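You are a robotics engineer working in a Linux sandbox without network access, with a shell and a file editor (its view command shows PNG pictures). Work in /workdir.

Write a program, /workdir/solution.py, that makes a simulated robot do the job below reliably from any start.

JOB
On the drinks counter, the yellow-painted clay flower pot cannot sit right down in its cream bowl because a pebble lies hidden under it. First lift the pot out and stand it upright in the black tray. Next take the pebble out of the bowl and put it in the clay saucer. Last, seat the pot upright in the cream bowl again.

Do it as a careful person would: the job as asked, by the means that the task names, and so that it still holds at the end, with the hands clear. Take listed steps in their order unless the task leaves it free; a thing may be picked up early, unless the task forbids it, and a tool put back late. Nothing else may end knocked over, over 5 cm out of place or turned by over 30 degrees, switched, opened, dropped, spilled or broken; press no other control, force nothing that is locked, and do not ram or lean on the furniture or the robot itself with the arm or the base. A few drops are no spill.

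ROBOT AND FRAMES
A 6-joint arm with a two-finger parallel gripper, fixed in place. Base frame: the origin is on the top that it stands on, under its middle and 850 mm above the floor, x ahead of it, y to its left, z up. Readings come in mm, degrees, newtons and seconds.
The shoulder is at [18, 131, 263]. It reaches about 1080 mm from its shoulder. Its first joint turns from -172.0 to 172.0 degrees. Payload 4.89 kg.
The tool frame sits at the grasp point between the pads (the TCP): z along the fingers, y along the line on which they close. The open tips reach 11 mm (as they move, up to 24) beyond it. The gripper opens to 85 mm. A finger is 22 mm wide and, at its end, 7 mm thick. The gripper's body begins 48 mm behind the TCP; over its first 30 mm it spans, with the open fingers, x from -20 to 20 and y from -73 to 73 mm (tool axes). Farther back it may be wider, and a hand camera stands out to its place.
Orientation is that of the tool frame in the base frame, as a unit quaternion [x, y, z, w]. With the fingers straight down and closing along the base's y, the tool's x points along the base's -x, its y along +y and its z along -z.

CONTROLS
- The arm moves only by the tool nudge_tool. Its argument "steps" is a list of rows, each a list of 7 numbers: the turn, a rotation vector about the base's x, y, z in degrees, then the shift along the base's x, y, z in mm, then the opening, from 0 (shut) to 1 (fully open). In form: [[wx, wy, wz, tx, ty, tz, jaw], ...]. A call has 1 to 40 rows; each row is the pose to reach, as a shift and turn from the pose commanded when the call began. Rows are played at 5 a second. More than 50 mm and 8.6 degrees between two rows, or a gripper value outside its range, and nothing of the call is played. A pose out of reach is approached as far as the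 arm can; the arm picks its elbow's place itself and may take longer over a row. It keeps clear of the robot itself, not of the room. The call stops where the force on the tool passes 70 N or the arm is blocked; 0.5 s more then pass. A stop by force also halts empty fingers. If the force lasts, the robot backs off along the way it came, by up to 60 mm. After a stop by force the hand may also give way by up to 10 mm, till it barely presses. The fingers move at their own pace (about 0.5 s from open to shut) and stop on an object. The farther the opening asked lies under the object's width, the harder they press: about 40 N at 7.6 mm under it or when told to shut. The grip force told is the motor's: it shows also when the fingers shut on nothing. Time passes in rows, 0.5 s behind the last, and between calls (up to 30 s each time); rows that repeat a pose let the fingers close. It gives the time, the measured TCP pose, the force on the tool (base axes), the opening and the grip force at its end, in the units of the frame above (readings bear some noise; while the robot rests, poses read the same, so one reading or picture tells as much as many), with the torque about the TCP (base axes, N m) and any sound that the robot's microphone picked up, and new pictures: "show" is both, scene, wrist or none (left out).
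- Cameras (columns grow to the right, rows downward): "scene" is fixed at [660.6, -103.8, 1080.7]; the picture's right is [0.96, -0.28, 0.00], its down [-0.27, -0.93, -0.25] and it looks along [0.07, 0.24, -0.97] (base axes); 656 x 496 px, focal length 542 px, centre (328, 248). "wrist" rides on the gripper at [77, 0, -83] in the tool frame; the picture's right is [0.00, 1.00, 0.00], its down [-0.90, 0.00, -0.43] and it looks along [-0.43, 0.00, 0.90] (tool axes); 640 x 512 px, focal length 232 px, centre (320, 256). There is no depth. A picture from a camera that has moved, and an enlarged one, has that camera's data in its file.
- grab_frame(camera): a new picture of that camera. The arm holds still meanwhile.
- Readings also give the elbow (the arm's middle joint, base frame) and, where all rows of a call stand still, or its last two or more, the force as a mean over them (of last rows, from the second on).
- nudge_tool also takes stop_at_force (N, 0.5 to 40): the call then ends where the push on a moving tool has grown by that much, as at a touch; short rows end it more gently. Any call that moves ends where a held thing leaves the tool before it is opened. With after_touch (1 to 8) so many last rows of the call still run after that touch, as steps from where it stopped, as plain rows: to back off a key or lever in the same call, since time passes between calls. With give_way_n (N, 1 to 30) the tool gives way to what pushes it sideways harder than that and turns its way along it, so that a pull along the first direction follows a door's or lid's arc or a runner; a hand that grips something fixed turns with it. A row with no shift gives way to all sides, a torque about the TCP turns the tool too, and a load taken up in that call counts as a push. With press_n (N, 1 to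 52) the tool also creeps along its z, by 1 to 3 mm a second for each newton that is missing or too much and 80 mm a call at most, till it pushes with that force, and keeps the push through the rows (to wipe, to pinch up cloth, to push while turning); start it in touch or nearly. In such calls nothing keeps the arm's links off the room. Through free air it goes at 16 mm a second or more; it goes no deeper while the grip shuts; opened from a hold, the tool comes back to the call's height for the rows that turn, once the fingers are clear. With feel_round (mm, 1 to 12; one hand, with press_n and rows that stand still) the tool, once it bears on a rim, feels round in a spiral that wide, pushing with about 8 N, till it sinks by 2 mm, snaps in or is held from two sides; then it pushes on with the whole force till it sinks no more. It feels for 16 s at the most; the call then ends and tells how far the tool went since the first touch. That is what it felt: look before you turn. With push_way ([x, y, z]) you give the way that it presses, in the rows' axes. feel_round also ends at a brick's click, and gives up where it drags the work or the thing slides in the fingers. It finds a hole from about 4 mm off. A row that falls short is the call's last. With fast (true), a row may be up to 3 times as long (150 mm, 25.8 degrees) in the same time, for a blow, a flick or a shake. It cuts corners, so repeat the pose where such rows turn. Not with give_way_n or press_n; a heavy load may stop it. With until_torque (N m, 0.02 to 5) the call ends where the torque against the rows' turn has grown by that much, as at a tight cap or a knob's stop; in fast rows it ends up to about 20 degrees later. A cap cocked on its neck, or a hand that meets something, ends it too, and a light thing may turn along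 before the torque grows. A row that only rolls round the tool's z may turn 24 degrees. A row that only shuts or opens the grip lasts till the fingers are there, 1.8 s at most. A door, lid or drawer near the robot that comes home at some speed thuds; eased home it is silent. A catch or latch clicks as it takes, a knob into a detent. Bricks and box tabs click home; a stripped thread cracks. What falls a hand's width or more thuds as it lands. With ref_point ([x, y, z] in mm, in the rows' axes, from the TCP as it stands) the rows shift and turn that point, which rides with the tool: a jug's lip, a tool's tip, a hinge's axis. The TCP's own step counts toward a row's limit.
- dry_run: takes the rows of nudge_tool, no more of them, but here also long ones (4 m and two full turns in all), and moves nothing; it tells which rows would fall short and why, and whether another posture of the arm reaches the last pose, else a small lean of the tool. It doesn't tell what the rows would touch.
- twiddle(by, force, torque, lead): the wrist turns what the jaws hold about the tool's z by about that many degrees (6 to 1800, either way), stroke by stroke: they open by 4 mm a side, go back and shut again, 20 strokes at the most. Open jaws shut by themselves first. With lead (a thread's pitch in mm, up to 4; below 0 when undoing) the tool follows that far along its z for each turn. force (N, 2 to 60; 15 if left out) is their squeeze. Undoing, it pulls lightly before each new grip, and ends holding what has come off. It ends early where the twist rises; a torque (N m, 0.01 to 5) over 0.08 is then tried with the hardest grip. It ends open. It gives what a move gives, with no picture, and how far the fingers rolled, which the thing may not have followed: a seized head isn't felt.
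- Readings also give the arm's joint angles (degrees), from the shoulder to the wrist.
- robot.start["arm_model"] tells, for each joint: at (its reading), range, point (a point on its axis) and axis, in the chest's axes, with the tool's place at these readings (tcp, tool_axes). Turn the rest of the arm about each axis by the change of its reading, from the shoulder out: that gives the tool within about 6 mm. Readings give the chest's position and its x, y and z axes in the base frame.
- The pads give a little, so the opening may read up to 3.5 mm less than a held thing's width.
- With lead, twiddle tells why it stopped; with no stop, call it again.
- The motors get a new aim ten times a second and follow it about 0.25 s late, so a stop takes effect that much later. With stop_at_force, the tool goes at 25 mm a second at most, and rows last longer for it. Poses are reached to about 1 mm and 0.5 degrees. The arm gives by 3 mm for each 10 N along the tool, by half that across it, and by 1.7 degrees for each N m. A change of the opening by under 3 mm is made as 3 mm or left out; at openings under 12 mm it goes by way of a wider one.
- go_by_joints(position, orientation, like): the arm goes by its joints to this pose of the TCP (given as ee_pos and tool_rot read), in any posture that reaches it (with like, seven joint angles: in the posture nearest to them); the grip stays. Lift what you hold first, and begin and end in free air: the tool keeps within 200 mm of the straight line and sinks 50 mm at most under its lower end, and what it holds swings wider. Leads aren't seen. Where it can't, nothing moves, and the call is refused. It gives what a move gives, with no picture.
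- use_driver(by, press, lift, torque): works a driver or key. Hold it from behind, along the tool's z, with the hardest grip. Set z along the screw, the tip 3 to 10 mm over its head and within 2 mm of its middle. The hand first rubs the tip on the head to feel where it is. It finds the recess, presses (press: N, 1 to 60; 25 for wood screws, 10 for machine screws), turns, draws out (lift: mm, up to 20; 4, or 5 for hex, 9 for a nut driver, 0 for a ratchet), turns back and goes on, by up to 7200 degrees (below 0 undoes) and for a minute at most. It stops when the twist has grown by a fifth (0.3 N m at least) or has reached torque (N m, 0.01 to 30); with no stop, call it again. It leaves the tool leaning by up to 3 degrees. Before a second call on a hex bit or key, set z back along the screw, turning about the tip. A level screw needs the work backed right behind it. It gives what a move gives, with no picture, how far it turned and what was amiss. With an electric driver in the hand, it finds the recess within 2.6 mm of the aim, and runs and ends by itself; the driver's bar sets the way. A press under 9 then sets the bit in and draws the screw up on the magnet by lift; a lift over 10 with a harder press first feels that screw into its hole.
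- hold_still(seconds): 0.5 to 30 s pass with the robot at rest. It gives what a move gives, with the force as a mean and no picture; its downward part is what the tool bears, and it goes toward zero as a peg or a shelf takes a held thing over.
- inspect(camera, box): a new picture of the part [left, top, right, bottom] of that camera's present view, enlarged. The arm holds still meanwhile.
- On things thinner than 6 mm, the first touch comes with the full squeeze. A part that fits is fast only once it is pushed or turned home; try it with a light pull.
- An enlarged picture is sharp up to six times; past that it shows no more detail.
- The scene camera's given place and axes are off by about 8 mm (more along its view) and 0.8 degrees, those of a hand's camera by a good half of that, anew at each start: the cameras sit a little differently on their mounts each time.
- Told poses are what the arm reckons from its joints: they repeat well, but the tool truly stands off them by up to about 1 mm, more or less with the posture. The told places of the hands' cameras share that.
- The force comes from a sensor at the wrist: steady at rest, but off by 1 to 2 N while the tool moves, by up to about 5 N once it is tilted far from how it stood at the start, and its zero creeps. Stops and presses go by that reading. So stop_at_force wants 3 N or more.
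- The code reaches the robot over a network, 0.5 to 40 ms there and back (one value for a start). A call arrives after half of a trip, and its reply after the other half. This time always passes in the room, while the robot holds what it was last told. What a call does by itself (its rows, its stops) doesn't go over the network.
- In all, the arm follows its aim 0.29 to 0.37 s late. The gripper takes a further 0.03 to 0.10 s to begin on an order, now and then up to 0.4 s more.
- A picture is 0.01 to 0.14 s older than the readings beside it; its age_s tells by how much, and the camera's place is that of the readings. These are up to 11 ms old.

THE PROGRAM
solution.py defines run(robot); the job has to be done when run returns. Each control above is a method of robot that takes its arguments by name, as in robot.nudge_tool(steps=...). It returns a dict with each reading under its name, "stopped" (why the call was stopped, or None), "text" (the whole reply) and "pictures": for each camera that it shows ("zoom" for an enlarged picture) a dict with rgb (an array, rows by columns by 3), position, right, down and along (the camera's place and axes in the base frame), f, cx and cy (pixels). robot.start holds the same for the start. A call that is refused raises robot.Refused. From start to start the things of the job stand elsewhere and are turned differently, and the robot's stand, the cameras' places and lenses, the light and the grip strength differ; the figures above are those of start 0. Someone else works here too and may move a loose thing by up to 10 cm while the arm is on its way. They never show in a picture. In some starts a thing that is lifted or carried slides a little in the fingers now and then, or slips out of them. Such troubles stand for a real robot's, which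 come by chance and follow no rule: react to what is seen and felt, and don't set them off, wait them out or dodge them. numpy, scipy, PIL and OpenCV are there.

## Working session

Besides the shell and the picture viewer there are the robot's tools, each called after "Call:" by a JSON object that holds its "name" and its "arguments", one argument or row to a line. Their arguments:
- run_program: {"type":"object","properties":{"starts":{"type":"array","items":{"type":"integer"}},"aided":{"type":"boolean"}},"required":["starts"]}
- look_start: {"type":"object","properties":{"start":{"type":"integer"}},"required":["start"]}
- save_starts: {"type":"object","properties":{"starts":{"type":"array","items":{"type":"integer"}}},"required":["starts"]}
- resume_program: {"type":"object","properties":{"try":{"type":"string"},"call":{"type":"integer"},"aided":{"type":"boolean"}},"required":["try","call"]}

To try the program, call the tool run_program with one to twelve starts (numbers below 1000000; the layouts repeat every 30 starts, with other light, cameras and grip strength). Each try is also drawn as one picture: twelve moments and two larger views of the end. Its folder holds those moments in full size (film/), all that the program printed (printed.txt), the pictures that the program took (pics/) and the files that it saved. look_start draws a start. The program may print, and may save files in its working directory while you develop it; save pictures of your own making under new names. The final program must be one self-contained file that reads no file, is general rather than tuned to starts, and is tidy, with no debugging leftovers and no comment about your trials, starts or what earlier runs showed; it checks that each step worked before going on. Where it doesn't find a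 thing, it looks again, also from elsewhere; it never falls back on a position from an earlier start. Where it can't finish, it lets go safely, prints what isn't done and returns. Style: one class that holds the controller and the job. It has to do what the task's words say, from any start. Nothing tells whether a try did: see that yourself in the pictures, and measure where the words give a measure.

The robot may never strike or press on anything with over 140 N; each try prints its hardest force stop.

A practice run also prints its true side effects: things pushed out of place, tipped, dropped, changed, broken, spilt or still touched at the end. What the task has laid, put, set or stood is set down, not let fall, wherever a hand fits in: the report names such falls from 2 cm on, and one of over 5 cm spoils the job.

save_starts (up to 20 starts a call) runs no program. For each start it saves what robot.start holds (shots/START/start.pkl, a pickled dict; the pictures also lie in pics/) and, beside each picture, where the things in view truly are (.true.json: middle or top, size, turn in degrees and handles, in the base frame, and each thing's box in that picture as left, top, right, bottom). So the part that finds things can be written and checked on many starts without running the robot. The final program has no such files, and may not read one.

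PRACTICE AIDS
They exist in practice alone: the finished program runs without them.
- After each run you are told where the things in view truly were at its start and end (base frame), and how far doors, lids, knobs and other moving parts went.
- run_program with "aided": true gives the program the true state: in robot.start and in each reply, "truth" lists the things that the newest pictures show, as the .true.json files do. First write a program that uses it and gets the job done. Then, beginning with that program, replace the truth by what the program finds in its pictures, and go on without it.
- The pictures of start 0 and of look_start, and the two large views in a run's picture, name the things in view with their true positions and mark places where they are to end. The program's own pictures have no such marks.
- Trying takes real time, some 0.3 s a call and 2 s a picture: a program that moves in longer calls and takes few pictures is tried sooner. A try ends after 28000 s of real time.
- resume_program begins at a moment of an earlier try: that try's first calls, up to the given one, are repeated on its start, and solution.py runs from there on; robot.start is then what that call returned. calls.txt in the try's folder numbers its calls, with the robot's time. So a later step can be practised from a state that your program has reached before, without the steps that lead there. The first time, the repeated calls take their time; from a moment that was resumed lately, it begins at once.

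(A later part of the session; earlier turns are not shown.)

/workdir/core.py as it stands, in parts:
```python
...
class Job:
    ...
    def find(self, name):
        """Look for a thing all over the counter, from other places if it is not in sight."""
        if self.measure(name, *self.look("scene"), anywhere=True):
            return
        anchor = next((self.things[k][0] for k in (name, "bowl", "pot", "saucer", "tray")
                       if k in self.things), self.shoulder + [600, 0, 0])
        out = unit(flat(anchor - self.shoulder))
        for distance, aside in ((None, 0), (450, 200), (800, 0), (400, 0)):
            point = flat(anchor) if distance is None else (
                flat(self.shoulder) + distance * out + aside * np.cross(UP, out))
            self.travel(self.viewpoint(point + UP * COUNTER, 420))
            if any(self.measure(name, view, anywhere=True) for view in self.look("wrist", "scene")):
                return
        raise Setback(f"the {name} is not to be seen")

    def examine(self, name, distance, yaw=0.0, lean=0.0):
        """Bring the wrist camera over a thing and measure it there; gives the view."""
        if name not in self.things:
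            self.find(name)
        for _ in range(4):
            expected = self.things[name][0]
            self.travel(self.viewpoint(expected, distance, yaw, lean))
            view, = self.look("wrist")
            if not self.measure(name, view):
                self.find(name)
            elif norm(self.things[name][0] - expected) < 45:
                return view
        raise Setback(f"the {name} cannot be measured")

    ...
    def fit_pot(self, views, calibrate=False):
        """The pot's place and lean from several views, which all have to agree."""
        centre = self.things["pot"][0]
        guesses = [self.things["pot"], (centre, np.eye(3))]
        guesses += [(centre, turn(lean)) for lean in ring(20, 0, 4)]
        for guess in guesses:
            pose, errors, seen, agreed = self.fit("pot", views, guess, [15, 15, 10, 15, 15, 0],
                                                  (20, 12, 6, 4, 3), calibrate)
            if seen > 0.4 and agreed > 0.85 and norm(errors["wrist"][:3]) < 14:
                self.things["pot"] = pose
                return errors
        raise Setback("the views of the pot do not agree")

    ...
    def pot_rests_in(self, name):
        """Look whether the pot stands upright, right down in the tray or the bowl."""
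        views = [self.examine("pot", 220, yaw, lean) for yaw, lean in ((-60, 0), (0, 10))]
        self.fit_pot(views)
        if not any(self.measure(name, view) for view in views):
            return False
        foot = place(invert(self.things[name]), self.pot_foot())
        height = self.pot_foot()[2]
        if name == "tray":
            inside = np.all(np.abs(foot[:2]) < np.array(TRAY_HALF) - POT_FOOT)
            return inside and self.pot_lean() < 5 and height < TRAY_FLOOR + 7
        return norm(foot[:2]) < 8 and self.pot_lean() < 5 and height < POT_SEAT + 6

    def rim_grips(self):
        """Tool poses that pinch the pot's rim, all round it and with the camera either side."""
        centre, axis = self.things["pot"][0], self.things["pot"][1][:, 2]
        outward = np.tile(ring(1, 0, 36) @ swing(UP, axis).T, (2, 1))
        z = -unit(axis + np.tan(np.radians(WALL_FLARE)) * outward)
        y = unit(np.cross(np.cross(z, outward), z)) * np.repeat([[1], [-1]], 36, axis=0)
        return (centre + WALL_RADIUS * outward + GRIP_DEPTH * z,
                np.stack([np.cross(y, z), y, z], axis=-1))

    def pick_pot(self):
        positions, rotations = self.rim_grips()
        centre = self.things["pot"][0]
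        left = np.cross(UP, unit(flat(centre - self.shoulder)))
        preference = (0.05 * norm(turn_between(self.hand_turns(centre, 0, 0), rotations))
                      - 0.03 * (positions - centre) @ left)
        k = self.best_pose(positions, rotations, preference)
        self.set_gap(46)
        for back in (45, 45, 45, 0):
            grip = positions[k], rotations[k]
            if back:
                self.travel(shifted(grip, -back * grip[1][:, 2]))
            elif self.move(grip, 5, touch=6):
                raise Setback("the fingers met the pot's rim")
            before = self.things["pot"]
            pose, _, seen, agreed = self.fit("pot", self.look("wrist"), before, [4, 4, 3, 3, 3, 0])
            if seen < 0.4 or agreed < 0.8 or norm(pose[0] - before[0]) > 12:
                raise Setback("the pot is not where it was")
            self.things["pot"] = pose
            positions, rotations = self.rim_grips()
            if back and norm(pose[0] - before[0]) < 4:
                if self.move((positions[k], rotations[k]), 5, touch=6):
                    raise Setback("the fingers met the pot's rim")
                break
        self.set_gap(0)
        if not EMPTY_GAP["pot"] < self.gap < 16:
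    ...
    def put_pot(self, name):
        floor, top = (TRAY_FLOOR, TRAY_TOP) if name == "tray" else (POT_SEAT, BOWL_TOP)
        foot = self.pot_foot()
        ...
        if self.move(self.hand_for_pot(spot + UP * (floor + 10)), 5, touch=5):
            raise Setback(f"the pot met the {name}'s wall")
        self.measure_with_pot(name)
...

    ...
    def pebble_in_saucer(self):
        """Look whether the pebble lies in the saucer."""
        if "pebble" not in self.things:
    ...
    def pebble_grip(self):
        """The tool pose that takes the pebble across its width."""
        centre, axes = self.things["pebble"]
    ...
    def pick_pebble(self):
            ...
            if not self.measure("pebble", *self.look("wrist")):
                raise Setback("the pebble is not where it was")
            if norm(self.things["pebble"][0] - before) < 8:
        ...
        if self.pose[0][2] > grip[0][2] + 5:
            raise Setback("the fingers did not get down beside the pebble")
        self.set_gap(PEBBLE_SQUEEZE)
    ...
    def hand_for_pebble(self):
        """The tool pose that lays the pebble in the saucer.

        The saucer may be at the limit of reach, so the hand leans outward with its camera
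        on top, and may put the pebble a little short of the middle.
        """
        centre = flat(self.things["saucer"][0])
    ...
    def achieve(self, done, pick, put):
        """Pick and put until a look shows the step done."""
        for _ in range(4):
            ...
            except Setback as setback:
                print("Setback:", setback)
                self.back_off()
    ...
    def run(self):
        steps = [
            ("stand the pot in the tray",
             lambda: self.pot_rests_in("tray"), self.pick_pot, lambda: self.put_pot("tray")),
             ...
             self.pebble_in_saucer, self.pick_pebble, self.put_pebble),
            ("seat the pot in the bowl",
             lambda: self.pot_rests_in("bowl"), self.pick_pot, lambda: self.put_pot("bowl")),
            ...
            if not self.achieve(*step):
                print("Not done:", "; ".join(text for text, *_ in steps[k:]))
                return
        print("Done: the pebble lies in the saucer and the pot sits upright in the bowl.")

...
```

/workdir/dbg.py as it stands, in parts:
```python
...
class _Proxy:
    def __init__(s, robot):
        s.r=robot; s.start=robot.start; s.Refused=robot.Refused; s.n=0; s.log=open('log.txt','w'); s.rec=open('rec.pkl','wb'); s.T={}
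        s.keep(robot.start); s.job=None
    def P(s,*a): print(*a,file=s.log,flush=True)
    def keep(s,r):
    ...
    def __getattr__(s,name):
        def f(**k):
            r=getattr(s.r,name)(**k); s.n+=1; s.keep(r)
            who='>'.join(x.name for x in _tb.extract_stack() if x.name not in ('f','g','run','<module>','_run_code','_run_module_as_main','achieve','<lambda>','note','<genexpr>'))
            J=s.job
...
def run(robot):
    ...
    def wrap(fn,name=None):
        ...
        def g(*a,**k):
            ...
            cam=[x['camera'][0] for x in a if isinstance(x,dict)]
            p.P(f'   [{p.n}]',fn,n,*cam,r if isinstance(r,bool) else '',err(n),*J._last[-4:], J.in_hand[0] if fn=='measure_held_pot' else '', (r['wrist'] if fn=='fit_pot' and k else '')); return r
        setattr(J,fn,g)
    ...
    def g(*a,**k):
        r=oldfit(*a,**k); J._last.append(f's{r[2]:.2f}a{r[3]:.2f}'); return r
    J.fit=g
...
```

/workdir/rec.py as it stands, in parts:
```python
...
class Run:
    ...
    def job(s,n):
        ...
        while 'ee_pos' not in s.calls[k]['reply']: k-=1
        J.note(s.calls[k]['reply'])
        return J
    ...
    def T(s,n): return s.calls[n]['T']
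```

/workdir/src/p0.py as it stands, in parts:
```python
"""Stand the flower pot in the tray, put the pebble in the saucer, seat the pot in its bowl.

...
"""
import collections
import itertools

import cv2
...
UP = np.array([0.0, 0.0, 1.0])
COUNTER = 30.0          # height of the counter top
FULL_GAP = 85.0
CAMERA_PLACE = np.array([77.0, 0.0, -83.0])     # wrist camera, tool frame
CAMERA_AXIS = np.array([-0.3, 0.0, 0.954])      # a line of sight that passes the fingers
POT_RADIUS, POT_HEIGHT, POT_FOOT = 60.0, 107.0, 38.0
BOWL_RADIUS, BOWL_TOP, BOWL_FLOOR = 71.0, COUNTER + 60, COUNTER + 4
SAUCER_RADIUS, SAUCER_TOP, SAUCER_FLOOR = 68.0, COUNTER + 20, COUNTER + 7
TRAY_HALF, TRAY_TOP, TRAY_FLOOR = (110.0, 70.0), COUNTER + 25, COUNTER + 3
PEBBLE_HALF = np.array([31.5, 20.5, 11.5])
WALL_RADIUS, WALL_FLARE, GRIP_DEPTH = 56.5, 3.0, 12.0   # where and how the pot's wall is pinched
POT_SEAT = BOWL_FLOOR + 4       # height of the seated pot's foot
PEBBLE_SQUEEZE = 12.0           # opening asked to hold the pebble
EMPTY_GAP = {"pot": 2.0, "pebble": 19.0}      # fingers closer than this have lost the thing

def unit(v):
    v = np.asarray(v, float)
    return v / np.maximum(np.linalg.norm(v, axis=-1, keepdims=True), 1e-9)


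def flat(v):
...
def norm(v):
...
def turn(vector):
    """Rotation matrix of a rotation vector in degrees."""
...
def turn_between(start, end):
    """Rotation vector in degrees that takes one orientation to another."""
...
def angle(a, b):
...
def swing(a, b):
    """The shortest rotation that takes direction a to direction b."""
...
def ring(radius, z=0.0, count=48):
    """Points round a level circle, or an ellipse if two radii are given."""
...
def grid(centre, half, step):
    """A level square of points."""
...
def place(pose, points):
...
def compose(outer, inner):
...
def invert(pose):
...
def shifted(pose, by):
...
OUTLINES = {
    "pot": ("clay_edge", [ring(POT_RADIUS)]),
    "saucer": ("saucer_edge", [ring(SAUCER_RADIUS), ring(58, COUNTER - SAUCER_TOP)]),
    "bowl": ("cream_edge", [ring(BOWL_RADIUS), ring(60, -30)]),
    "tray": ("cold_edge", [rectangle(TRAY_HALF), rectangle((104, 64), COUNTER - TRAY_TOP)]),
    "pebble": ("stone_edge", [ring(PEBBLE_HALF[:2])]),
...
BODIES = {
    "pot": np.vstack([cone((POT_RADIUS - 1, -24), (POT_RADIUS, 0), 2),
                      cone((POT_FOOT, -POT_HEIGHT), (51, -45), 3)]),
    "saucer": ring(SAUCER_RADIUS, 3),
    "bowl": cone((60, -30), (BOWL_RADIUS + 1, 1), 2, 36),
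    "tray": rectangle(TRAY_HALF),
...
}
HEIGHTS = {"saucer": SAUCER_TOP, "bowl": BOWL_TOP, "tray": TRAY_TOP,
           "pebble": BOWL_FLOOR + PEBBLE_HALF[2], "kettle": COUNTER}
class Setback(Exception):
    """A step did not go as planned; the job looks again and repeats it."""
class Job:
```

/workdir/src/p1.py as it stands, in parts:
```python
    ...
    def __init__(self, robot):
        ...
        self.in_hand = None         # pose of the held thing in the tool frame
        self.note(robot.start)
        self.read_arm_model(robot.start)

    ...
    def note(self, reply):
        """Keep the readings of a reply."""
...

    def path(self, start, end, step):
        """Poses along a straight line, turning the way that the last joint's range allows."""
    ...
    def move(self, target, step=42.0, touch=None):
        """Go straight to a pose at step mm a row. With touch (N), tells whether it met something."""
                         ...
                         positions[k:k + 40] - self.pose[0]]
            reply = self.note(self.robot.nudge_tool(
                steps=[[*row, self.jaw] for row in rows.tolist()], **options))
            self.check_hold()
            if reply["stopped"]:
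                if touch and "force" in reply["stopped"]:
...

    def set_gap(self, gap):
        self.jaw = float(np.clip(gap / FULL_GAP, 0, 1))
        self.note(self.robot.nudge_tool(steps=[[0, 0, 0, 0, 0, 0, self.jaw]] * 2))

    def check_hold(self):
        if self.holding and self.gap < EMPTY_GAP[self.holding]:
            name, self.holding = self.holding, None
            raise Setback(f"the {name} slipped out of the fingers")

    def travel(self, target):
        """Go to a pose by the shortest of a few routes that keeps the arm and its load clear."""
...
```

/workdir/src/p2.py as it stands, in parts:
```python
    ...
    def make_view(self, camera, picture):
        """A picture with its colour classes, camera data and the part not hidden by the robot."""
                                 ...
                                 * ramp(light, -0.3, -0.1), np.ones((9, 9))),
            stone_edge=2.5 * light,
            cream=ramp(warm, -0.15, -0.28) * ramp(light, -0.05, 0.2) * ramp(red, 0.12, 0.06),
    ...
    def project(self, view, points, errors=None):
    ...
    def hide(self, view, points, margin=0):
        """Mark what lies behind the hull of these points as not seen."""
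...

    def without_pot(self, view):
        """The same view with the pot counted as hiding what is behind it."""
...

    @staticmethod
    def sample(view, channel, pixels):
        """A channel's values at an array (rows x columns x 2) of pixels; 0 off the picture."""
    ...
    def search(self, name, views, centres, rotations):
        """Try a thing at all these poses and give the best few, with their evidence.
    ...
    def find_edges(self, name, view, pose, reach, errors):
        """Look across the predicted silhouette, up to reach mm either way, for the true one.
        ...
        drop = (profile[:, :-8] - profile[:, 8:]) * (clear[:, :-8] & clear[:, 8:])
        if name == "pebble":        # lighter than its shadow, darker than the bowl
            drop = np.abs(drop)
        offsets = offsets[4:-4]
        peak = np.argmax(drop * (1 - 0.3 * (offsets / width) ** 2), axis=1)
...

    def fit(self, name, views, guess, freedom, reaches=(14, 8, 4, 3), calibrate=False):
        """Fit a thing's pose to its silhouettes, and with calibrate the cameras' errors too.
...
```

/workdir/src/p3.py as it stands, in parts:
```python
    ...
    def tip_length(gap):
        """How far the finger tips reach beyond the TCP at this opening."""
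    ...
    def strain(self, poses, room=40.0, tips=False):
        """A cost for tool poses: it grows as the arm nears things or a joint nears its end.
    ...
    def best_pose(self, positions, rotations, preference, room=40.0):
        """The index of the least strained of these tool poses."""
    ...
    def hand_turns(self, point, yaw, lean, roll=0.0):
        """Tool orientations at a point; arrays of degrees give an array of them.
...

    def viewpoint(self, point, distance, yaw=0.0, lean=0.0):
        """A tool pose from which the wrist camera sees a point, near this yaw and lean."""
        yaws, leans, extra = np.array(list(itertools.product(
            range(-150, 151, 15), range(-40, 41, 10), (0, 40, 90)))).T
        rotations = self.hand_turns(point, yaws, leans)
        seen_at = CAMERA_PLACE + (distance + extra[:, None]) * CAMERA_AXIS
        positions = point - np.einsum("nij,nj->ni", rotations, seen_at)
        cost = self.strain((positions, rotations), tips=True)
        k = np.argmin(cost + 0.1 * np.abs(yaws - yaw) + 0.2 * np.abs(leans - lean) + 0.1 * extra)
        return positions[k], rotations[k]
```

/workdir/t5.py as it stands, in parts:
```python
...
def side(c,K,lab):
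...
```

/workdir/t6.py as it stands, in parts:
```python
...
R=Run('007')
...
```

```bash
cd /workdir && python3 - <<'E'
import re
s=open('src/p2.py').read()
a=s.index('    def without_pot'); b=s.index('    @staticmethod\n    def sample')
s=s[:a]+'''    def view_of(self, name, view):
        """The view with the pot and the pebble counted as hiding the thing where they cover it."""
        view = dict(view, open=view["open"].copy())
        for other in {"pot", "pebble"} & set(self.things) - {name}:
            if name != "pot":
                self.hide(view, place(self.things[other], 1.04 * BODIES[other]), 2)
        return view

'''+s[b:]
s=s.replace('''        if name == "pebble":        # lighter than its shadow, darker than the bowl
            drop = np.abs(drop)
''','')
s=s.replace("stone_edge=2.5 * light,","stone_edge=-2.0 * (light + warm),")
a=s.index('    def fit(self')
s=s[:a]+'''    def fit(self, sightings, guesses, reaches=(14, 8, 4, 3), slack=1.0, calibrate=None):
        """Fit the poses of things to their silhouettes; a sighting is a name and a view.

        slack scales how far the poses may stray from the guesses. With calibrate, that
        camera's mounting errors are fitted as well. Gives the poses, the cameras' errors,
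        and for each sighting the share of the outline in sight and the share of that
        which agrees.
        """
        spread = np.r_[slack * np.concatenate([FREEDOM[name] for name in guesses]),
                       MOUNTING.get(calibrate, np.zeros(6)), 0.5]       # last: edge blur in px
        free = spread > 0

        def unpack(x):
            values = np.zeros(len(spread))
            values[free] = x * spread[free]
            poses = {name: (pose[0] + change[:3], pose[1] @ turn(change[3:]))
                     for (name, pose), change in zip(guesses.items(), values[:-7].reshape(-1, 6))}
            errors = {**self.camera_errors, **({calibrate: values[-7:-1]} if calibrate else {})}
            return poses, errors, values[-1]

        def misses(x):
            poses, errors, blur = unpack(x)
            return [np.sum((self.project(view, place(poses[name], points), errors) - edges) * normal,
                           axis=1) + blur
                    for (name, view), (points, normal, edges, _) in zip(sightings, matches)]

        def residuals(x):
            miss = np.concatenate(misses(x))
            return np.r_[np.sign(miss) * softness * np.sqrt(np.log1p((miss / softness) ** 2)), x]

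        x = np.zeros(free.sum())
        if calibrate:
            x[-7:-1] = self.camera_errors[calibrate] / MOUNTING[calibrate]
        for reach in reaches:
            poses, errors, _ = unpack(x)
            matches = [self.find_edges(name, view, poses[name], reach, errors)
                       for name, view in sightings]
            softness = max(1.0, reach / 4)
            x = least_squares(residuals, x, max_nfev=15).x
        poses, errors, _ = unpack(x)
        seen, agreed = [], []
        for (name, view), miss, (*_, in_sight) in zip(sightings, misses(x), matches):
            tolerance = max(1.3, 2.5 * view["f"] / norm(poses[name][0] - view["position"]))
            seen.append(in_sight / len(OUTLINES[name][1][0]))
            agreed.append(np.sum(np.abs(miss) < tolerance) / max(in_sight, 1))
        return poses, errors, np.array(seen), np.array(agreed)

    def fit_best(self, name, views, guesses, **options):
        """Fit one thing from several guesses: the best pose, its share in sight and agreeing."""
        best = None, 0.0, -1.0
        for guess in guesses:
            poses, _, seen, agreed = self.fit([(name, view) for view in views], {name: guess},
                                              **options)
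            if agreed.min() > best[2] + 0.02:
                best = poses[name], seen.min(), agreed.min()
            if best[2] > 0.95:
                break
        return best

    def look(self, camera="wrist"):
        reply = self.note(self.robot.grab_frame(camera=camera))
        return self.make_view(camera, reply["pictures"][camera])

    def measure(self, name, view, anywhere=False, least_seen=0.35):
        """Find a thing in a view, near its last place or anywhere, and keep its pose."""
        view = self.view_of(name, view)
        if anywhere or name not in self.things:
            centres = grid(flat(self.shoulder) + [600, -150, 0], 750, 8)
            distance = norm(flat(centres - self.shoulder))
            centres = centres[(distance > 170) & (distance < 1200) & (centres[:, 0] > 100)]
        else:
            centres = grid(flat(self.things[name][0]), 140, 4 if name == "pebble" else 7)
        if name == "pot":
            leaning = [turn(lean) for lean in ring(20, 0, 6)] if view["camera"] == "wrist" else []
            centres = np.vstack([centres + UP * (COUNTER + z) for z in (110, 130)])
            rotations = [np.eye(3)] + leaning
        else:
            centres = centres + UP * HEIGHTS[name]
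            turns = {"tray": range(0, 180, 10), "pebble": range(0, 180, 20)}.get(name, [0])
            rotations = [turn(UP * a) for a in turns]
        twists, reaches = ((range(0, 180, 30), (7, 4, 3)) if name == "pebble"
                           else ([0], (14, 8, 4, 3)))
        for evidence, (centre, rotation) in self.search(name, [view], centres, rotations):
            pose, seen, agreed = self.fit_best(
                name, [view], [(centre, rotation @ turn(UP * a)) for a in twists],
                reaches=reaches, slack=1.0 if self.calibrated else 3.0)
            if evidence > 0.45 * seen and seen > least_seen and agreed > 0.75:
                self.things[name] = pose
                return True
        return False

    def measure_kettle(self, views):
        """The kettle stands beside the arm's way, so its place is needed too."""
        centres = grid(flat(self.shoulder) + [600, -300, COUNTER], 600, 14)
        for pose in self.things.values():
            centres = centres[norm(flat(centres - pose[0])) > 140]
        found = self.search("kettle", views, centres, [turn(UP * a) for a in (-45, 0, 45)])
        if found:
            found = self.search("kettle", views, grid(found[0][1][0], 20, 3),
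                                [turn(UP * a) for a in range(0, 360, 15)])
            self.things["kettle"] = found[0][1]

    def measure_held_pot(self, view):
        """How the pot now sits in the fingers; it may have slid or swung in them."""
        guesses = [compose(self.pose, compose((np.zeros(3), turn([0, swung, 0])), self.in_hand))
                   for swung in (0, 12, -12, 25, -25)]
        pose, seen, agreed = self.fit_best("pot", [view], guesses, slack=0.6)
        if seen < 0.35 or agreed < 0.8:
            raise Setback("the pot is not seen in the fingers")
        self.things["pot"], self.in_hand = pose, compose(invert(self.pose), pose)
'''
open('src/p2.py','w').write(s)

s=open('src/p0.py').read()
s=s.replace('''HEIGHTS = {''','''# How far a fit may stray from its guess: x, y, z, then degrees about the thing's own axes.
FREEDOM = {"pot": [15, 15, 10, 14, 14, 0], "saucer": [10, 10, 0.4, 0, 0, 0],
           "bowl": [10, 10, 0.4, 0, 0, 0], "tray": [10, 10, 0.4, 0, 0, 10],
           "pebble": [6, 6, 0.5, 0, 0, 20]}
# How far each camera may be from its told place (mm) and axes (degrees).
MOUNTING = {"wrist": np.array([5, 5, 10, 0.5, 0.5, 0.5]),
            "scene": np.array([8, 8, 16, 0.8, 0.8, 0.8])}
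HEIGHTS = {''')
open('src/p0.py','w').write(s)
E
cat > src/p4.py <<'E'

    # ---------------------------------------------------------------- looking for things

    def find(self, name):
        """Look for a thing all over the counter, from other places if it is not in sight."""
        if self.measure(name, self.look("scene"), anywhere=True):
            return
        anchor = next((self.things[k][0] for k in (name, "bowl", "pot", "saucer", "tray")
                       if k in self.things), self.shoulder + [600, 0, 0])
        out = unit(flat(anchor - self.shoulder))
        points = [flat(anchor)] + [flat(self.shoulder) + ahead * out + aside * np.cross(UP, out)
                                   for ahead, aside in ((450, 200), (800, 0), (400, 0))]
        for point in points:
            self.travel(self.viewpoint(point + UP * COUNTER, 400))
            if any(self.measure(name, self.look(camera), anywhere=True)
                   for camera in ("wrist", "scene")):
                return
        raise Setback(f"the {name} is not to be seen")

    def examine(self, name, distance, yaw=0.0, lean=0.0):
        """Bring the wrist camera over a thing and measure it there; gives the view."""
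        if name not in self.things:
            self.find(name)
        for _ in range(4):
            expected = self.things[name][0]
            self.travel(self.viewpoint(expected, distance, yaw, lean))
            view = self.look()
            if not self.measure(name, view):
                self.find(name)
            elif norm(self.things[name][0] - expected) < 45:
                return view
        raise Setback(f"the {name} cannot be measured")

    def fit_pot(self, views, calibrate=None):
        """The pot's place and lean from several views, which all have to agree."""
        centre = self.things["pot"][0]
        guesses = [self.things["pot"]] + [(centre, turn(lean)) for lean in [0 * UP, *ring(20, 0, 4)]]
        pose, seen, agreed = self.fit_best("pot", views, guesses, reaches=(20, 12, 6, 4, 3),
                                           calibrate=calibrate)
        if seen < 0.4 or agreed < 0.8:
            raise Setback("the views of the pot do not agree")
        self.things["pot"] = pose

    def survey(self):
        """Find the things, and from several views of them the cameras' mounting errors."""
        scene = self.look("scene")
        for name in ("pot", "saucer", "tray"):
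            self.measure(name, scene, anywhere=True)
        views = [self.examine("pot", 260, yaw, lean) for yaw, lean in ((-80, 0), (80, -20), (0, 10))]
        self.fit_pot(views, calibrate="wrist")
        sightings = [("pot", view) for view in views]
        for name in ("saucer", "tray"):
            views.append(self.examine(name, 330, 80, -15))
            sightings += [(name, self.view_of(name, view)) for view in views
                          if self.measure(name, view, least_seen=0.6)]
        poses, errors, _, agreed = self.fit(
            sightings, {name: self.things[name] for name, _ in sightings}, (20, 12, 6, 4, 3),
            calibrate="wrist")
        if agreed[:3].min() < 0.8:
            raise Setback("the views of the things do not agree")
        self.things.update(poses)
        self.camera_errors = errors
        sightings = [(name, self.view_of(name, scene)) for name in poses]
        self.camera_errors = self.fit(sightings, poses, (40, 25, 12, 6, 4), 0, "scene")[1]
        self.calibrated = True
        self.measure_kettle(views + [scene])

    # ---------------------------------------------------------------- the pot

    def pot_foot(self):
        return place(self.things["pot"], -UP * POT_HEIGHT)

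    def pot_rests_in(self, name):
        """Look whether the pot stands upright, right down in the tray or the bowl."""
        views = [self.examine("pot", 220, yaw, lean) for yaw, lean in ((-60, 0), (0, 10))]
        self.fit_pot(views)
        foot = self.pot_foot()
        if angle(self.things["pot"][1][:, 2], UP) > 5:
            return False
        if not any(self.measure(name, view, least_seen=0.2) for view in views):
            self.find(name)
        offset = place(invert(self.things[name]), foot)[:2]
        if name == "tray":
            return np.all(np.abs(offset) < np.array(TRAY_HALF) - POT_FOOT) and foot[2] < TRAY_FLOOR + 8
        return norm(offset) < 8 and foot[2] < POT_SEAT + 7

    def rim_grips(self):
        """Tool poses that pinch the pot's rim, all round it and with the camera either side."""
        centre, axis = self.things["pot"][0], self.things["pot"][1][:, 2]
        outward = np.tile(ring(1, 0, 36) @ swing(UP, axis).T, (2, 1))
        z = -unit(axis + np.tan(np.radians(WALL_FLARE)) * outward)
        y = unit(np.cross(np.cross(z, outward), z)) * np.repeat([[1], [-1]], 36, axis=0)
        return (centre + WALL_RADIUS * outward + GRIP_DEPTH * z,
                np.stack([np.cross(y, z), y, z], axis=-1))

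    def pick_pot(self):
        """Pinch the pot's rim, if possible on its left, which keeps the forearm over the pot."""
        positions, rotations = self.rim_grips()
        before = self.things["pot"]
        left = np.cross(UP, unit(flat(before[0] - self.shoulder)))
        preference = (0.05 * norm(turn_between(self.hand_turns(before[0], 0, 0), rotations))
                      - 0.03 * (positions - before[0]) @ left)
        k = self.best_pose(positions, rotations, preference)
        self.set_gap(46)
        self.travel((positions[k] - 45 * rotations[k][:, 2], rotations[k]))
        pose, seen, agreed = self.fit_best("pot", [self.look()], [before], slack=0.25)
        if seen < 0.4 or agreed < 0.75 or norm(pose[0] - before[0]) > 8:
            raise Setback("the pot is not where it was")
        self.things["pot"] = pose
        positions, rotations = self.rim_grips()
        if self.move((positions[k], rotations[k]), 5, touch=6):
            raise Setback("the fingers met the pot's rim")
        self.grasp("pot")
        self.move(shifted(self.pose, UP * 20), 8)
        self.measure_held_pot(self.look())

    def hand_for_pot(self, spot, height, yaws=(0,)):
        """The tool pose that holds the pot upright over a spot, with its foot at a height."""
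        rotation = self.things["pot"][1]
        rotation = swing(rotation[:, 2], UP) @ rotation
        rim = flat(spot) + UP * (height + POT_HEIGHT)
        poses = [compose((rim, turn(UP * yaw) @ rotation), invert(self.in_hand)) for yaw in yaws]
        positions, rotations = (np.array(part) for part in zip(*poses))
        return poses[self.best_pose(positions, rotations, 0.1 * np.abs(yaws))]

    def put_pot(self, name):
        """Carry the held pot to the tray or the bowl and stand it in the middle."""
        floor, top = (TRAY_FLOOR, TRAY_TOP) if name == "tray" else (POT_SEAT, BOWL_TOP)
        foot = self.pot_foot()
        over_tray = norm(flat(foot - self.things["tray"][0])) < 100
        self.move(self.hand_for_pot(foot, max(foot[2], (TRAY_TOP if over_tray else BOWL_TOP) + 14)), 14)
        for _ in range(4):
            spot = self.things[name][0]
            self.travel(self.hand_for_pot(spot, top + 14, np.arange(-90, 91, 15)))
            view = self.look()
            self.measure_held_pot(view)
            if not self.measure(name, view, least_seen=0.2):
                self.examine(name, 210)
            if norm(self.things[name][0] - spot) < 10:
                break
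        self.travel(self.hand_for_pot(self.things[name][0], top + 14))
        if self.move(self.hand_for_pot(self.things[name][0], floor + 14), 5, touch=5):
            raise Setback(f"the pot met the {name}'s wall")
        view = self.look()
        self.measure_held_pot(view)
        spot = self.things[name][0]
        if self.measure(name, view, least_seen=0.2) and norm(self.things[name][0] - spot) > 12:
            raise Setback(f"the {name} is not where it was")
        self.move(self.hand_for_pot(self.things[name][0], floor + 12), 4)
        self.set_down(self.hand_for_pot(self.things[name][0], floor), 7)
        self.release()

    # ---------------------------------------------------------------- the pebble

    def pebble_in_saucer(self):
        """Look whether the pebble lies in the saucer."""
        if "bowl" not in self.things:
            self.examine("bowl", 200, 90, -10)
            self.things["pebble"] = shifted(self.things["bowl"], UP * (HEIGHTS["pebble"] - BOWL_TOP))
        view = self.examine("pebble", 190, 90, -10)
        self.measure("bowl", view)
        return (self.measure("saucer", view)
                and norm(flat(self.things["pebble"][0] - self.things["saucer"][0])) < 35)

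    def pebble_grip(self):
        """The tool pose that takes the pebble across its width."""
        centre, axes = self.things["pebble"]
        half_turn, lean, tip = np.array(list(itertools.product(
            (0, 180), range(-25, 26, 5), range(-20, 21, 5)))).T
        rotations = axes @ Rotation.from_euler(
            "ZYX", np.c_[half_turn, 180 - lean, tip], degrees=True).as_matrix()
        positions = centre - rotations[:, :, 2] * (self.tip_length(45) - 8.5)
        toward_saucer = self.hand_turns(self.things["saucer"][0], 140, -30)
        preference = (0.02 * (lean + 5) ** 2 + 0.06 * tip ** 2
                      + 0.02 * norm(turn_between(toward_saucer, rotations)))
        k = self.best_pose(positions, rotations, preference, room=15)
        return positions[k], rotations[k]

    def pick_pebble(self):
        self.set_gap(OPEN_GAP["pebble"])
        before = self.things["pebble"][0]
        self.travel(shifted(self.pebble_grip(), UP * 65))
        if not self.measure("pebble", self.look()) or norm(self.things["pebble"][0] - before) > 10:
            raise Setback("the pebble is not where it was")
        grip = self.pebble_grip()
        self.travel(shifted(grip, UP * 62))
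        self.move(shifted(grip, UP * 12), 5, touch=6)
        self.lower(grip, 3)
        if self.pose[0][2] > grip[0][2] + 6:
            raise Setback("the fingers did not get down beside the pebble")
        self.grasp("pebble")
        self.move(shifted(self.pose, UP * 70), 12)

    def hand_for_pebble(self):
        """The tool pose that lays the pebble in the saucer.

        The saucer may be at the limit of reach, so the hand leans outward with its camera
        on top, and may put the pebble a little short of the middle.
        """
        centre = flat(self.things["saucer"][0])
        yaw, lean, roll, short = np.array(list(itertools.product(
            range(100, 200, 5), range(-56, -19, 3), (-12, 0, 12), range(0, 25, 4)))).T
        rotations = self.hand_turns(centre, yaw, lean, roll)
        held = rotations @ self.in_hand[1]
        half_height = norm(held[:, 2] * PEBBLE_HALF)
        inward = unit(flat(self.shoulder - centre) + 300 * np.cross(UP, unit(centre)))
        positions = (centre + short[:, None] * inward + UP * (SAUCER_FLOOR + half_height[:, None])
                     - rotations @ self.in_hand[0])
        preference = (0.035 * short ** 2 + 0.5 * half_height + 0.2 * np.abs(roll)
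                      + 0.02 * np.abs(yaw - 130))
        k = self.best_pose(positions, rotations, preference)
        return positions[k], rotations[k]

    def put_pebble(self):
        for _ in range(4):
            spot = self.things["saucer"][0]
            self.travel(shifted(self.hand_for_pebble(), UP * 50))
            if not self.measure("saucer", self.look()):
                self.examine("saucer", 280, 120, -25)
            if norm(self.things["saucer"][0] - spot) < 8:
                break
        target = self.hand_for_pebble()
        self.travel(shifted(target, UP * 45))
        self.move(shifted(target, UP * 14), 5, touch=6)
        self.set_down(target, 12)
        self.release()

    # ---------------------------------------------------------------- the job

    def back_off(self):
        """After a setback the hand rises, open if it is empty, to look afresh."""
        if self.holding:
            return
        self.set_gap(max(self.gap, 44))
        if self.pose[0][2] < 220:
            self.move(shifted(self.pose, -30 * self.pose[1][:, 2] + UP * 40), 15)

    def put_back(self):
        """Return the held thing to where it was taken from."""
        self.travel(shifted(self.taken_at, UP * 70))
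        self.lower(shifted(self.taken_at, -UP * 20), 35)
        self.release()

    def achieve(self, done, pick, put):
        """Pick and put until a look shows the step done."""
        for _ in range(10):
            try:
                if not self.calibrated:
                    self.survey()
                if not self.holding:
                    if done():
                        return True
                    pick()
                put()
            except Setback as setback:
                print("Setback:", setback)
                with contextlib.suppress(Setback):
                    self.back_off()
        return False

    def run(self):
        lift_out = ("stand the pot in the tray",
                    lambda: self.pot_rests_in("tray"), self.pick_pot, lambda: self.put_pot("tray"))
        clear = ("put the pebble in the saucer",
                 self.pebble_in_saucer, self.pick_pebble, self.put_pebble)
        seat = ("seat the pot in the bowl",
                lambda: self.pot_rests_in("bowl"), self.pick_pot, lambda: self.put_pot("bowl"))
        steps = [lift_out, clear, seat]
        while steps and self.achieve(*steps[0][1:]):
            steps.pop(0)
        with contextlib.suppress(Setback):
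            if self.holding:
                self.put_back()
            self.move(shifted(self.pose, UP * max(320 - self.pose[0][2], 0)))
        if steps:
            print("Not done:", "; ".join(step[0] for step in steps))
        else:
            print("Done: the pebble lies in the saucer and the pot sits upright in the bowl.")


def run(robot):
    Job(robot).run()
E
python3 - <<'E'
s=open('/workdir/src/p0.py').read()
s=s.replace("import collections\n","import collections\nimport contextlib\n")
a=s.index('PEBBLE_SQUEEZE'); b=s.index('\n\n\ndef unit')
s=s[:a]+'''OPEN_GAP = {"pot": 44.0, "pebble": 55.0}        # opening that clears the thing
SHUT_GAP = {"pot": 0.0, "pebble": 12.0}         # opening asked to hold it
HELD_GAP = {"pot": (2.0, 16.0), "pebble": (19.0, 52.0)}     # openings read while it is held'''+s[b:]
open('/workdir/src/p0.py','w').write(s)
s=open('/workdir/src/p1.py').read()
s=s.replace("self.gap < EMPTY_GAP[self.holding]:\n            name, self.holding = self.holding, None","self.gap < HELD_GAP[self.holding][0]:\n            name, self.holding = self.holding, None")
s=s.replace("        self.note(robot.start)\n","        self.taken_at = None        # tool pose at which it was gripped\n        self.note(robot.start)\n")
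s=s.replace('''            reply = self.note(self.robot.nudge_tool(
                steps=[[*row, self.jaw] for row in rows.tolist()], **options))
            self.check_hold()
''','''            reply = self.nudge(rows.tolist(), **options)
''')
a=s.index('    def set_gap'); b=s.index('    def travel')
s=s[:a]+'''    def set_gap(self, gap):
        self.jaw = float(np.clip(gap / FULL_GAP, 0, 1))
        self.nudge([[0] * 6] * 2)

'''+s[b:]
s=s.replace('''    def path(self''','''    def nudge(self, rows, **options):
        """Play rows of turn and shift at the present opening, and check the hold after them."""
        try:
            reply = self.note(self.robot.nudge_tool(steps=[[*row, self.jaw] for row in rows],
                                                    **options))
        except self.robot.Refused as refusal:
            raise Setback(f"a move was refused: {refusal}") from refusal
        if self.holding and self.gap < HELD_GAP[self.holding][0]:
            name, self.holding = self.holding, None
            raise Setback(f"the {name} slipped out of the fingers")
        return reply

    def path(self''')
s+='''
    def lower(self, target, tolerance):
        """Creep down to a pose; tells whether a touch ended it.

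        A stop more than tolerance above the pose counts only if it repeats, as the force
        reading is noisy while the tool moves.
        """
        for _ in range(4):
            height = self.pose[0][2]
            if not self.move(target, 1.5, touch=4):
                return False
            if self.pose[0][2] < target[0][2] + tolerance or height - self.pose[0][2] < 1:
                break
        return True

    def set_down(self, target, tolerance):
        """Lower the held thing until it touches, which has to be about at the target."""
        touched = self.lower(shifted(target, -UP * 12), 12 + tolerance)
        if not touched or self.pose[0][2] > target[0][2] + tolerance:
            raise Setback(f"the {self.holding} did not touch down where it should")

    def grasp(self, name):
        self.set_gap(SHUT_GAP[name])
        if not HELD_GAP[name][0] < self.gap < HELD_GAP[name][1]:
            self.set_gap(OPEN_GAP[name])
            raise Setback(f"the fingers missed the {name}")
        self.holding, self.taken_at = name, self.pose
        self.in_hand = compose(invert(self.pose), self.things[name])

    def release(self):
        """Open the fingers and draw them away."""
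        name, self.holding = self.holding, None
        self.set_gap(max(OPEN_GAP[name], self.gap + 12))
        back = -self.pose[1][:, 2]
        self.move(shifted(self.pose, 60 * (back if name == "pot" else unit(back + 2 * UP))), 15)
'''
open('/workdir/src/p1.py','w').write(s)
s=open('/workdir/src/p3.py').read()
a=s.index('    def viewpoint')
s=s[:a]+'''    def viewpoint(self, point, distance, yaw=0.0, lean=0.0):
        """A tool pose from which the wrist camera sees a point, near this yaw and lean.

        A held pot stays upright, and the line of sight passes it.
        """
        with_pot = self.holding == "pot"
        yaws, leans, extra = np.array(list(itertools.product(
            range(-150, 151, 15), [0] if with_pot else range(-40, 41, 10), (0, 40, 90)))).T
        rotations = self.hand_turns(point, yaws, leans)
        sight = PAST_POT if with_pot else PAST_FINGERS
        seen_at = CAMERA_PLACE + (distance + extra[:, None]) * sight
        positions = point - np.einsum("nij,nj->ni", rotations, seen_at)
        cost = self.strain((positions, rotations), tips=True)
        k = np.argmin(cost + 0.1 * np.abs(yaws - yaw) + 0.2 * np.abs(leans - lean) + 0.1 * extra)
        return positions[k], rotations[k]
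'''
open('/workdir/src/p3.py','w').write(s)
s=open('/workdir/src/p0.py').read()
s=s.replace('CAMERA_AXIS = np.array([-0.3, 0.0, 0.954])      # a line of sight that passes the fingers','PAST_FINGERS = np.array([-0.3, 0.0, 0.954])     # its lines of sight past what is in front of it\nPAST_POT = np.array([0.0, 0.0, 1.0])')
open('/workdir/src/p0.py','w').write(s)
s=open('/workdir/src/p4.py').read()
s=s.replace("self.set_gap(46)\n        self.travel((pos",'self.set_gap(OPEN_GAP["pot"])\n        self.travel((pos')
open('/workdir/src/p4.py','w').write(s)

s=open('/workdir/dbg.py').read()
s=s.replace("s.keep(robot.start); s.job=None","s.keep(robot.start); s.job=None; _pk.dump({k:v for k,v in robot.start.items() if k!='pictures'},open('start.pkl','wb'))")
s=s.replace("(r['wrist'] if fn=='fit_pot' and k else '')","(J.camera_errors if fn=='measure_kettle' else '')")
s=s.replace("f's{r[2]:.2f}a{r[3]:.2f}'","f's{r[2].min():.2f}a{r[3].min():.2f}'")
s=s.replace("'<genexpr>')","'<genexpr>','nudge','move','travel','look')")
open('/workdir/dbg.py','w').write(s)
E
python3 build.py dev && cat > t8.py <<'E'
from t6 import *
import time
E=dict(wrist=np.array([4.149, -1.648, -12.682, 0.032, -0.061, -0.076]),scene=np.zeros(6))
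J=R.job(8); J.things.pop('kettle'); views=[R.view(n) for n in (3,5,7)]; scene=R.view(1); t=time.time()
J.fit_pot(views,'wrist'); print(time.time()-t)
S=[('pot',v) for v in views]
for name in ('saucer','tray'): S+=[(name,J.view_of(name,v)) for v in views if J.measure(name,v,least_seen=.6)]
print([n for n,_ in S],time.time()-t)
poses,errors,s,a=J.fit(S,{n:J.things[n] for n,_ in S},(20,12,6,4,3),calibrate='wrist'); print(errors['wrist'].round(2).tolist(),s.round(2).tolist(),a.round(2).tolist(),time.time()-t)
for n,p in poses.items(): print(n,place(p,[0,0,-53.5*(n=='pot')])-R.T(8)[n]['centre'])
J.things.update(poses); J.camera_errors=errors
r=J.fit([(n,J.view_of(n,scene)) for n in poses],poses,(40,25,12,6,4),0,'scene'); J.camera_errors=r[1]; print(r[1:],time.time()-t)
J.measure_kettle(views+[scene]); print(J.things['kettle'],time.time()-t)
E2=J.camera_errors
for n in (43,46,56,59,66,69):
    J=R.job(n); J.camera_errors=E2; J.calibrated=True; v=R.view(n); t=R.T(n)['pebble']; t0=time.time()
    ok=J.measure('pebble',v); p=J.things['pebble']; print(n,ok,p[0]-t['centre'],np.degrees(np.arctan2(p[1][1,0],p[1][0,0]))%180,t['yaw']%180,J.fit_best('pebble',[v],[p],reaches=(4,3))[1:],time.time()-t0)
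for n,name in ((78,'saucer'),(22,'tray'),(29,'tray'),(19,'bowl'),(12,'bowl')):
    J=R.job(n); J.camera_errors=E2; J.calibrated=True; v=R.view(n); t=R.T(n)[name]
    if J.holding=='pot': J.measure_held_pot(v); print(J.in_hand[0])
    ok=J.measure(name,v,least_seen=.2); p=J.things.get(name,[0]); print(n,name,ok,p[0]-np.array(t['centre']), ok and J.fit_best(name,[J.view_of(name,v)],[p])[1:])
E
python3 t8.py
```

```text
Traceback (most recent call last):
  File "/workdir/t8.py", line 4, in <module>
    J=R.job(8); J.things.pop('kettle'); views=[R.view(n) for n in (3,5,7)]; scene=R.view(1); t=time.time()
                                                                                  ~~~~~~^^^
  File "/workdir/rec.py", line 28, in view
    J0=s.job(n); r=s.calls[n]; p=pic(r['file'])
  File "/workdir/rec.py", line 24, in job
    while 'ee_pos' not in s.calls[k]['reply']: k-=1
                          ~~~~~~~^^^
KeyError: 0
```

```bash
cd /workdir && sed -i "s/        while 'ee_pos' not in s.calls\[k\]\['reply'\]: k-=1/        while k and 'ee_pos' not in s.calls[k]['reply']: k-=1/; s/        J.note(s.calls\[k\]\['reply'\])/        if k: J.note(s.calls[k]['reply'])/" rec.py && python3 t8.py
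```

```text
0.06491756439208984
['pot', 'pot', 'pot', 'saucer', 'saucer', 'saucer', 'tray'] 0.44687628746032715
[0.84, -0.47, -7.04, 0.14, 0.24, 0.1] [1.0, 1.0, 1.0, 1.0, 0.81, 0.83, 0.71] [0.98, 0.96, 1.0, 1.0, 1.0, 1.0, 0.97] 0.6176083087921143
pot [ 2.1 -1.6 -7.6]
saucer [-4.9 -1.9  8.2]
tray [ 8.7  2.9 10.6]
({'wrist': array([ 0.8, -0.5, -7. ,  0.1,  0.2,  0.1]), 'scene': array([ -2.4,   3.2, -22.1,  -0.4,   0.9,  -0. ])}, array([1., 1., 1.]), array([1., 1., 1.])) 0.648179292678833
(array([ 855.9, -201.9,   30. ]), array([[-0.7, -0.7,  0. ],
       [ 0.7, -0.7,  0. ],
       [ 0. ,  0. ,  1. ]])) 1.5124843120574951
43 True [-0.9 -0.5 -0.6] 90.16130436203778 92.0 (np.float64(1.0), np.float64(0.9791666666666666)) 0.1177983283996582
46 True [-0.5 -3.7 -0.6] 91.12073738356288 92.0 (np.float64(1.0), np.float64(0.9791666666666666)) 0.21334195137023926
56 True [-0.5 -2.3 -0.5] 90.12430319140117 91.0 (np.float64(1.0), np.float64(0.9791666666666666)) 0.12149548530578613
59 True [-0.3 -3.9 -0.6] 89.08023567997992 91.0 (np.float64(1.0), np.float64(1.0)) 0.1893928050994873
66 True [-0.2 -2.5 -0.5] 90.11964794462732 91.0 (np.float64(1.0), np.float64(0.9791666666666666)) 0.11568784713745117
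69 True [-0.5 -4.1 -0.6] 89.69649716219654 91.0 (np.float64(1.0), np.float64(0.9583333333333334)) 0.21452927589416504
78 saucer False [22.2  6.7  9. ] False
[ -3.1 -54.7   0.9]
22 tray True [ 2.6 -0.6 11.7] (np.float64(0.5), np.float64(0.9166666666666666))
[ -3.3 -54.8   2.1]
29 tray False [25.3  8.4 12. ] False
[ -2.6 -53.9   0.4]
19 bowl True [ 7.3  1.4 29. ] (np.float64(0.3125), np.float64(0.9333333333333333))
12 bowl False [-742.  -80.  -61.] False
```

Call:
{"name": "run_program", "arguments": {
  "starts": [10,26],
  "aided": true
}}

```text
start 10: the program ran to its end; ended at 150 s after 87 calls; force stops 0; side effects: none; picture: runs/008_start10/film.png
truly, at the start (base frame, mm): painted flower pot middle [723.0, 79.0, 107.0], turned -89.0 degrees; soil block tray middle [392.0, 20.0, 43.0], turned 157.0 degrees; large clay saucer middle [951.0, 121.0, 41.0], turned 80.0 degrees; snack bowl middle [742.0, 80.0, 61.0], turned -90.0 degrees; kettle lid middle [855.0, -211.0, 245.0], turned to -0.0 degrees (shut 0.0, open 82.0); kettle middle [827.0, -210.0, 144.0], turned -180.0 degrees
truly, at the end (base frame, mm): painted flower pot middle [741.0, 81.0, 88.0], turned -93.0 degrees; soil block tray middle [392.0, 21.0, 43.0], turned 157.0 degrees; painted pebble middle [952.0, 118.0, 48.0], turned -38.0 degrees; large clay saucer middle [951.0, 121.0, 41.0], turned 80.0 degrees; snack bowl middle [742.0, 80.0, 61.0], turned -90.0 degrees; kettle lid middle [855.0, -211.0, 245.0], turned to -0.0 degrees (shut 0.0, open 82.0); kettle switch middle [803.0, -113.0, 68.0], turned to 0.0 degrees (shut 0.0, open 14.0); kettle middle [827.0, -210.0, 144.0], turned -180.0 degrees; drink mats drawer middle [647.0, 36.0, -93.0], slid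 to 0.0 (shut 0.0, open 330.0); kettle base middle [858.0, -210.0, 42.0], turned 180.0 degrees
truly, parts that move: kettle lid turns from 0 (shut) to 82 (open) degrees: -0 at the start, -0 to -0 on the way, -0 at the end; kettle switch turns from 0 (shut) to 14 (open) degrees: 0 at the start, 0 to 0 on the way, 0 at the end; drink mats drawer slides from 0 (shut) to 330 (open) mm: 0 at the start, 0 to 0 on the way, 0 at the end
Done: the pebble lies in the saucer and the pot sits upright in the bowl.

start 26: the program ran to its end; ended at 160 s after 95 calls; force stops 0; side effects: none; picture: runs/008_start26/film.png
truly, at the start (base frame, mm): painted flower pot middle [933.0, 79.0, 107.0], turned -89.0 degrees; soil block tray middle [624.0, 116.0, 43.0], turned -12.0 degrees; large clay saucer middle [1080.0, -92.0, 41.0], turned 161.0 degrees; snack bowl middle [952.0, 80.0, 61.0], turned -90.0 degrees; kettle lid middle [804.0, -211.0, 245.0], turned to -0.0 degrees (shut 0.0, open 82.0); kettle switch middle [752.0, -114.0, 68.0], turned to 0.0 degrees (shut 0.0, open 14.0); kettle middle [776.0, -210.0, 144.0], turned 180.0 degrees
truly, at the end (base frame, mm): painted flower pot middle [951.0, 80.0, 88.0], turned -95.0 degrees; soil block tray middle [624.0, 116.0, 43.0], turned -12.0 degrees; painted pebble middle [1075.0, -92.0, 48.0], turned -50.0 degrees; large clay saucer middle [1080.0, -92.0, 41.0], turned 161.0 degrees; snack bowl middle [952.0, 80.0, 61.0], turned -90.0 degrees; kettle lid middle [804.0, -211.0, 245.0], turned to -0.0 degrees (shut 0.0, open 82.0); popcorn maker switch middle [1114.0, -204.0, 163.0], turned to -0.0 degrees (shut 0.0, open 44.0); kettle middle [776.0, -210.0, 144.0], turned 180.0 degrees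; kettle base middle [808.0, -210.0, 42.0], turned 180.0 degrees
truly, parts that move: kettle lid turns from 0 (shut) to 82 (open) degrees: -0 at the start, -0 to -0 on the way, -0 at the end; kettle switch turns from 0 (shut) to 14 (open) degrees: 0 at the start, 0 to 0 on the way, 0 at the end; popcorn maker switch turns from 0 (shut) to 44 (open) degrees: -0 at the start, -0 to -0 on the way, -0 at the end; festoon dimmer dial turns from 0 (shut) to 140 (open) degrees: -0 at the start, -0 to -0 on the way, -0 at the end; drink mats drawer slides from 0 (shut) to 330 (open) mm: 0 at the start, 0 to 0 on the way, 0 at the end; spoons drawer slides from 0 (shut) to 330 (open) mm: 0 at the start, 0 to 0 on the way, 0 at the end
Done: the pebble lies in the saucer and the pot sits upright in the bowl.
```

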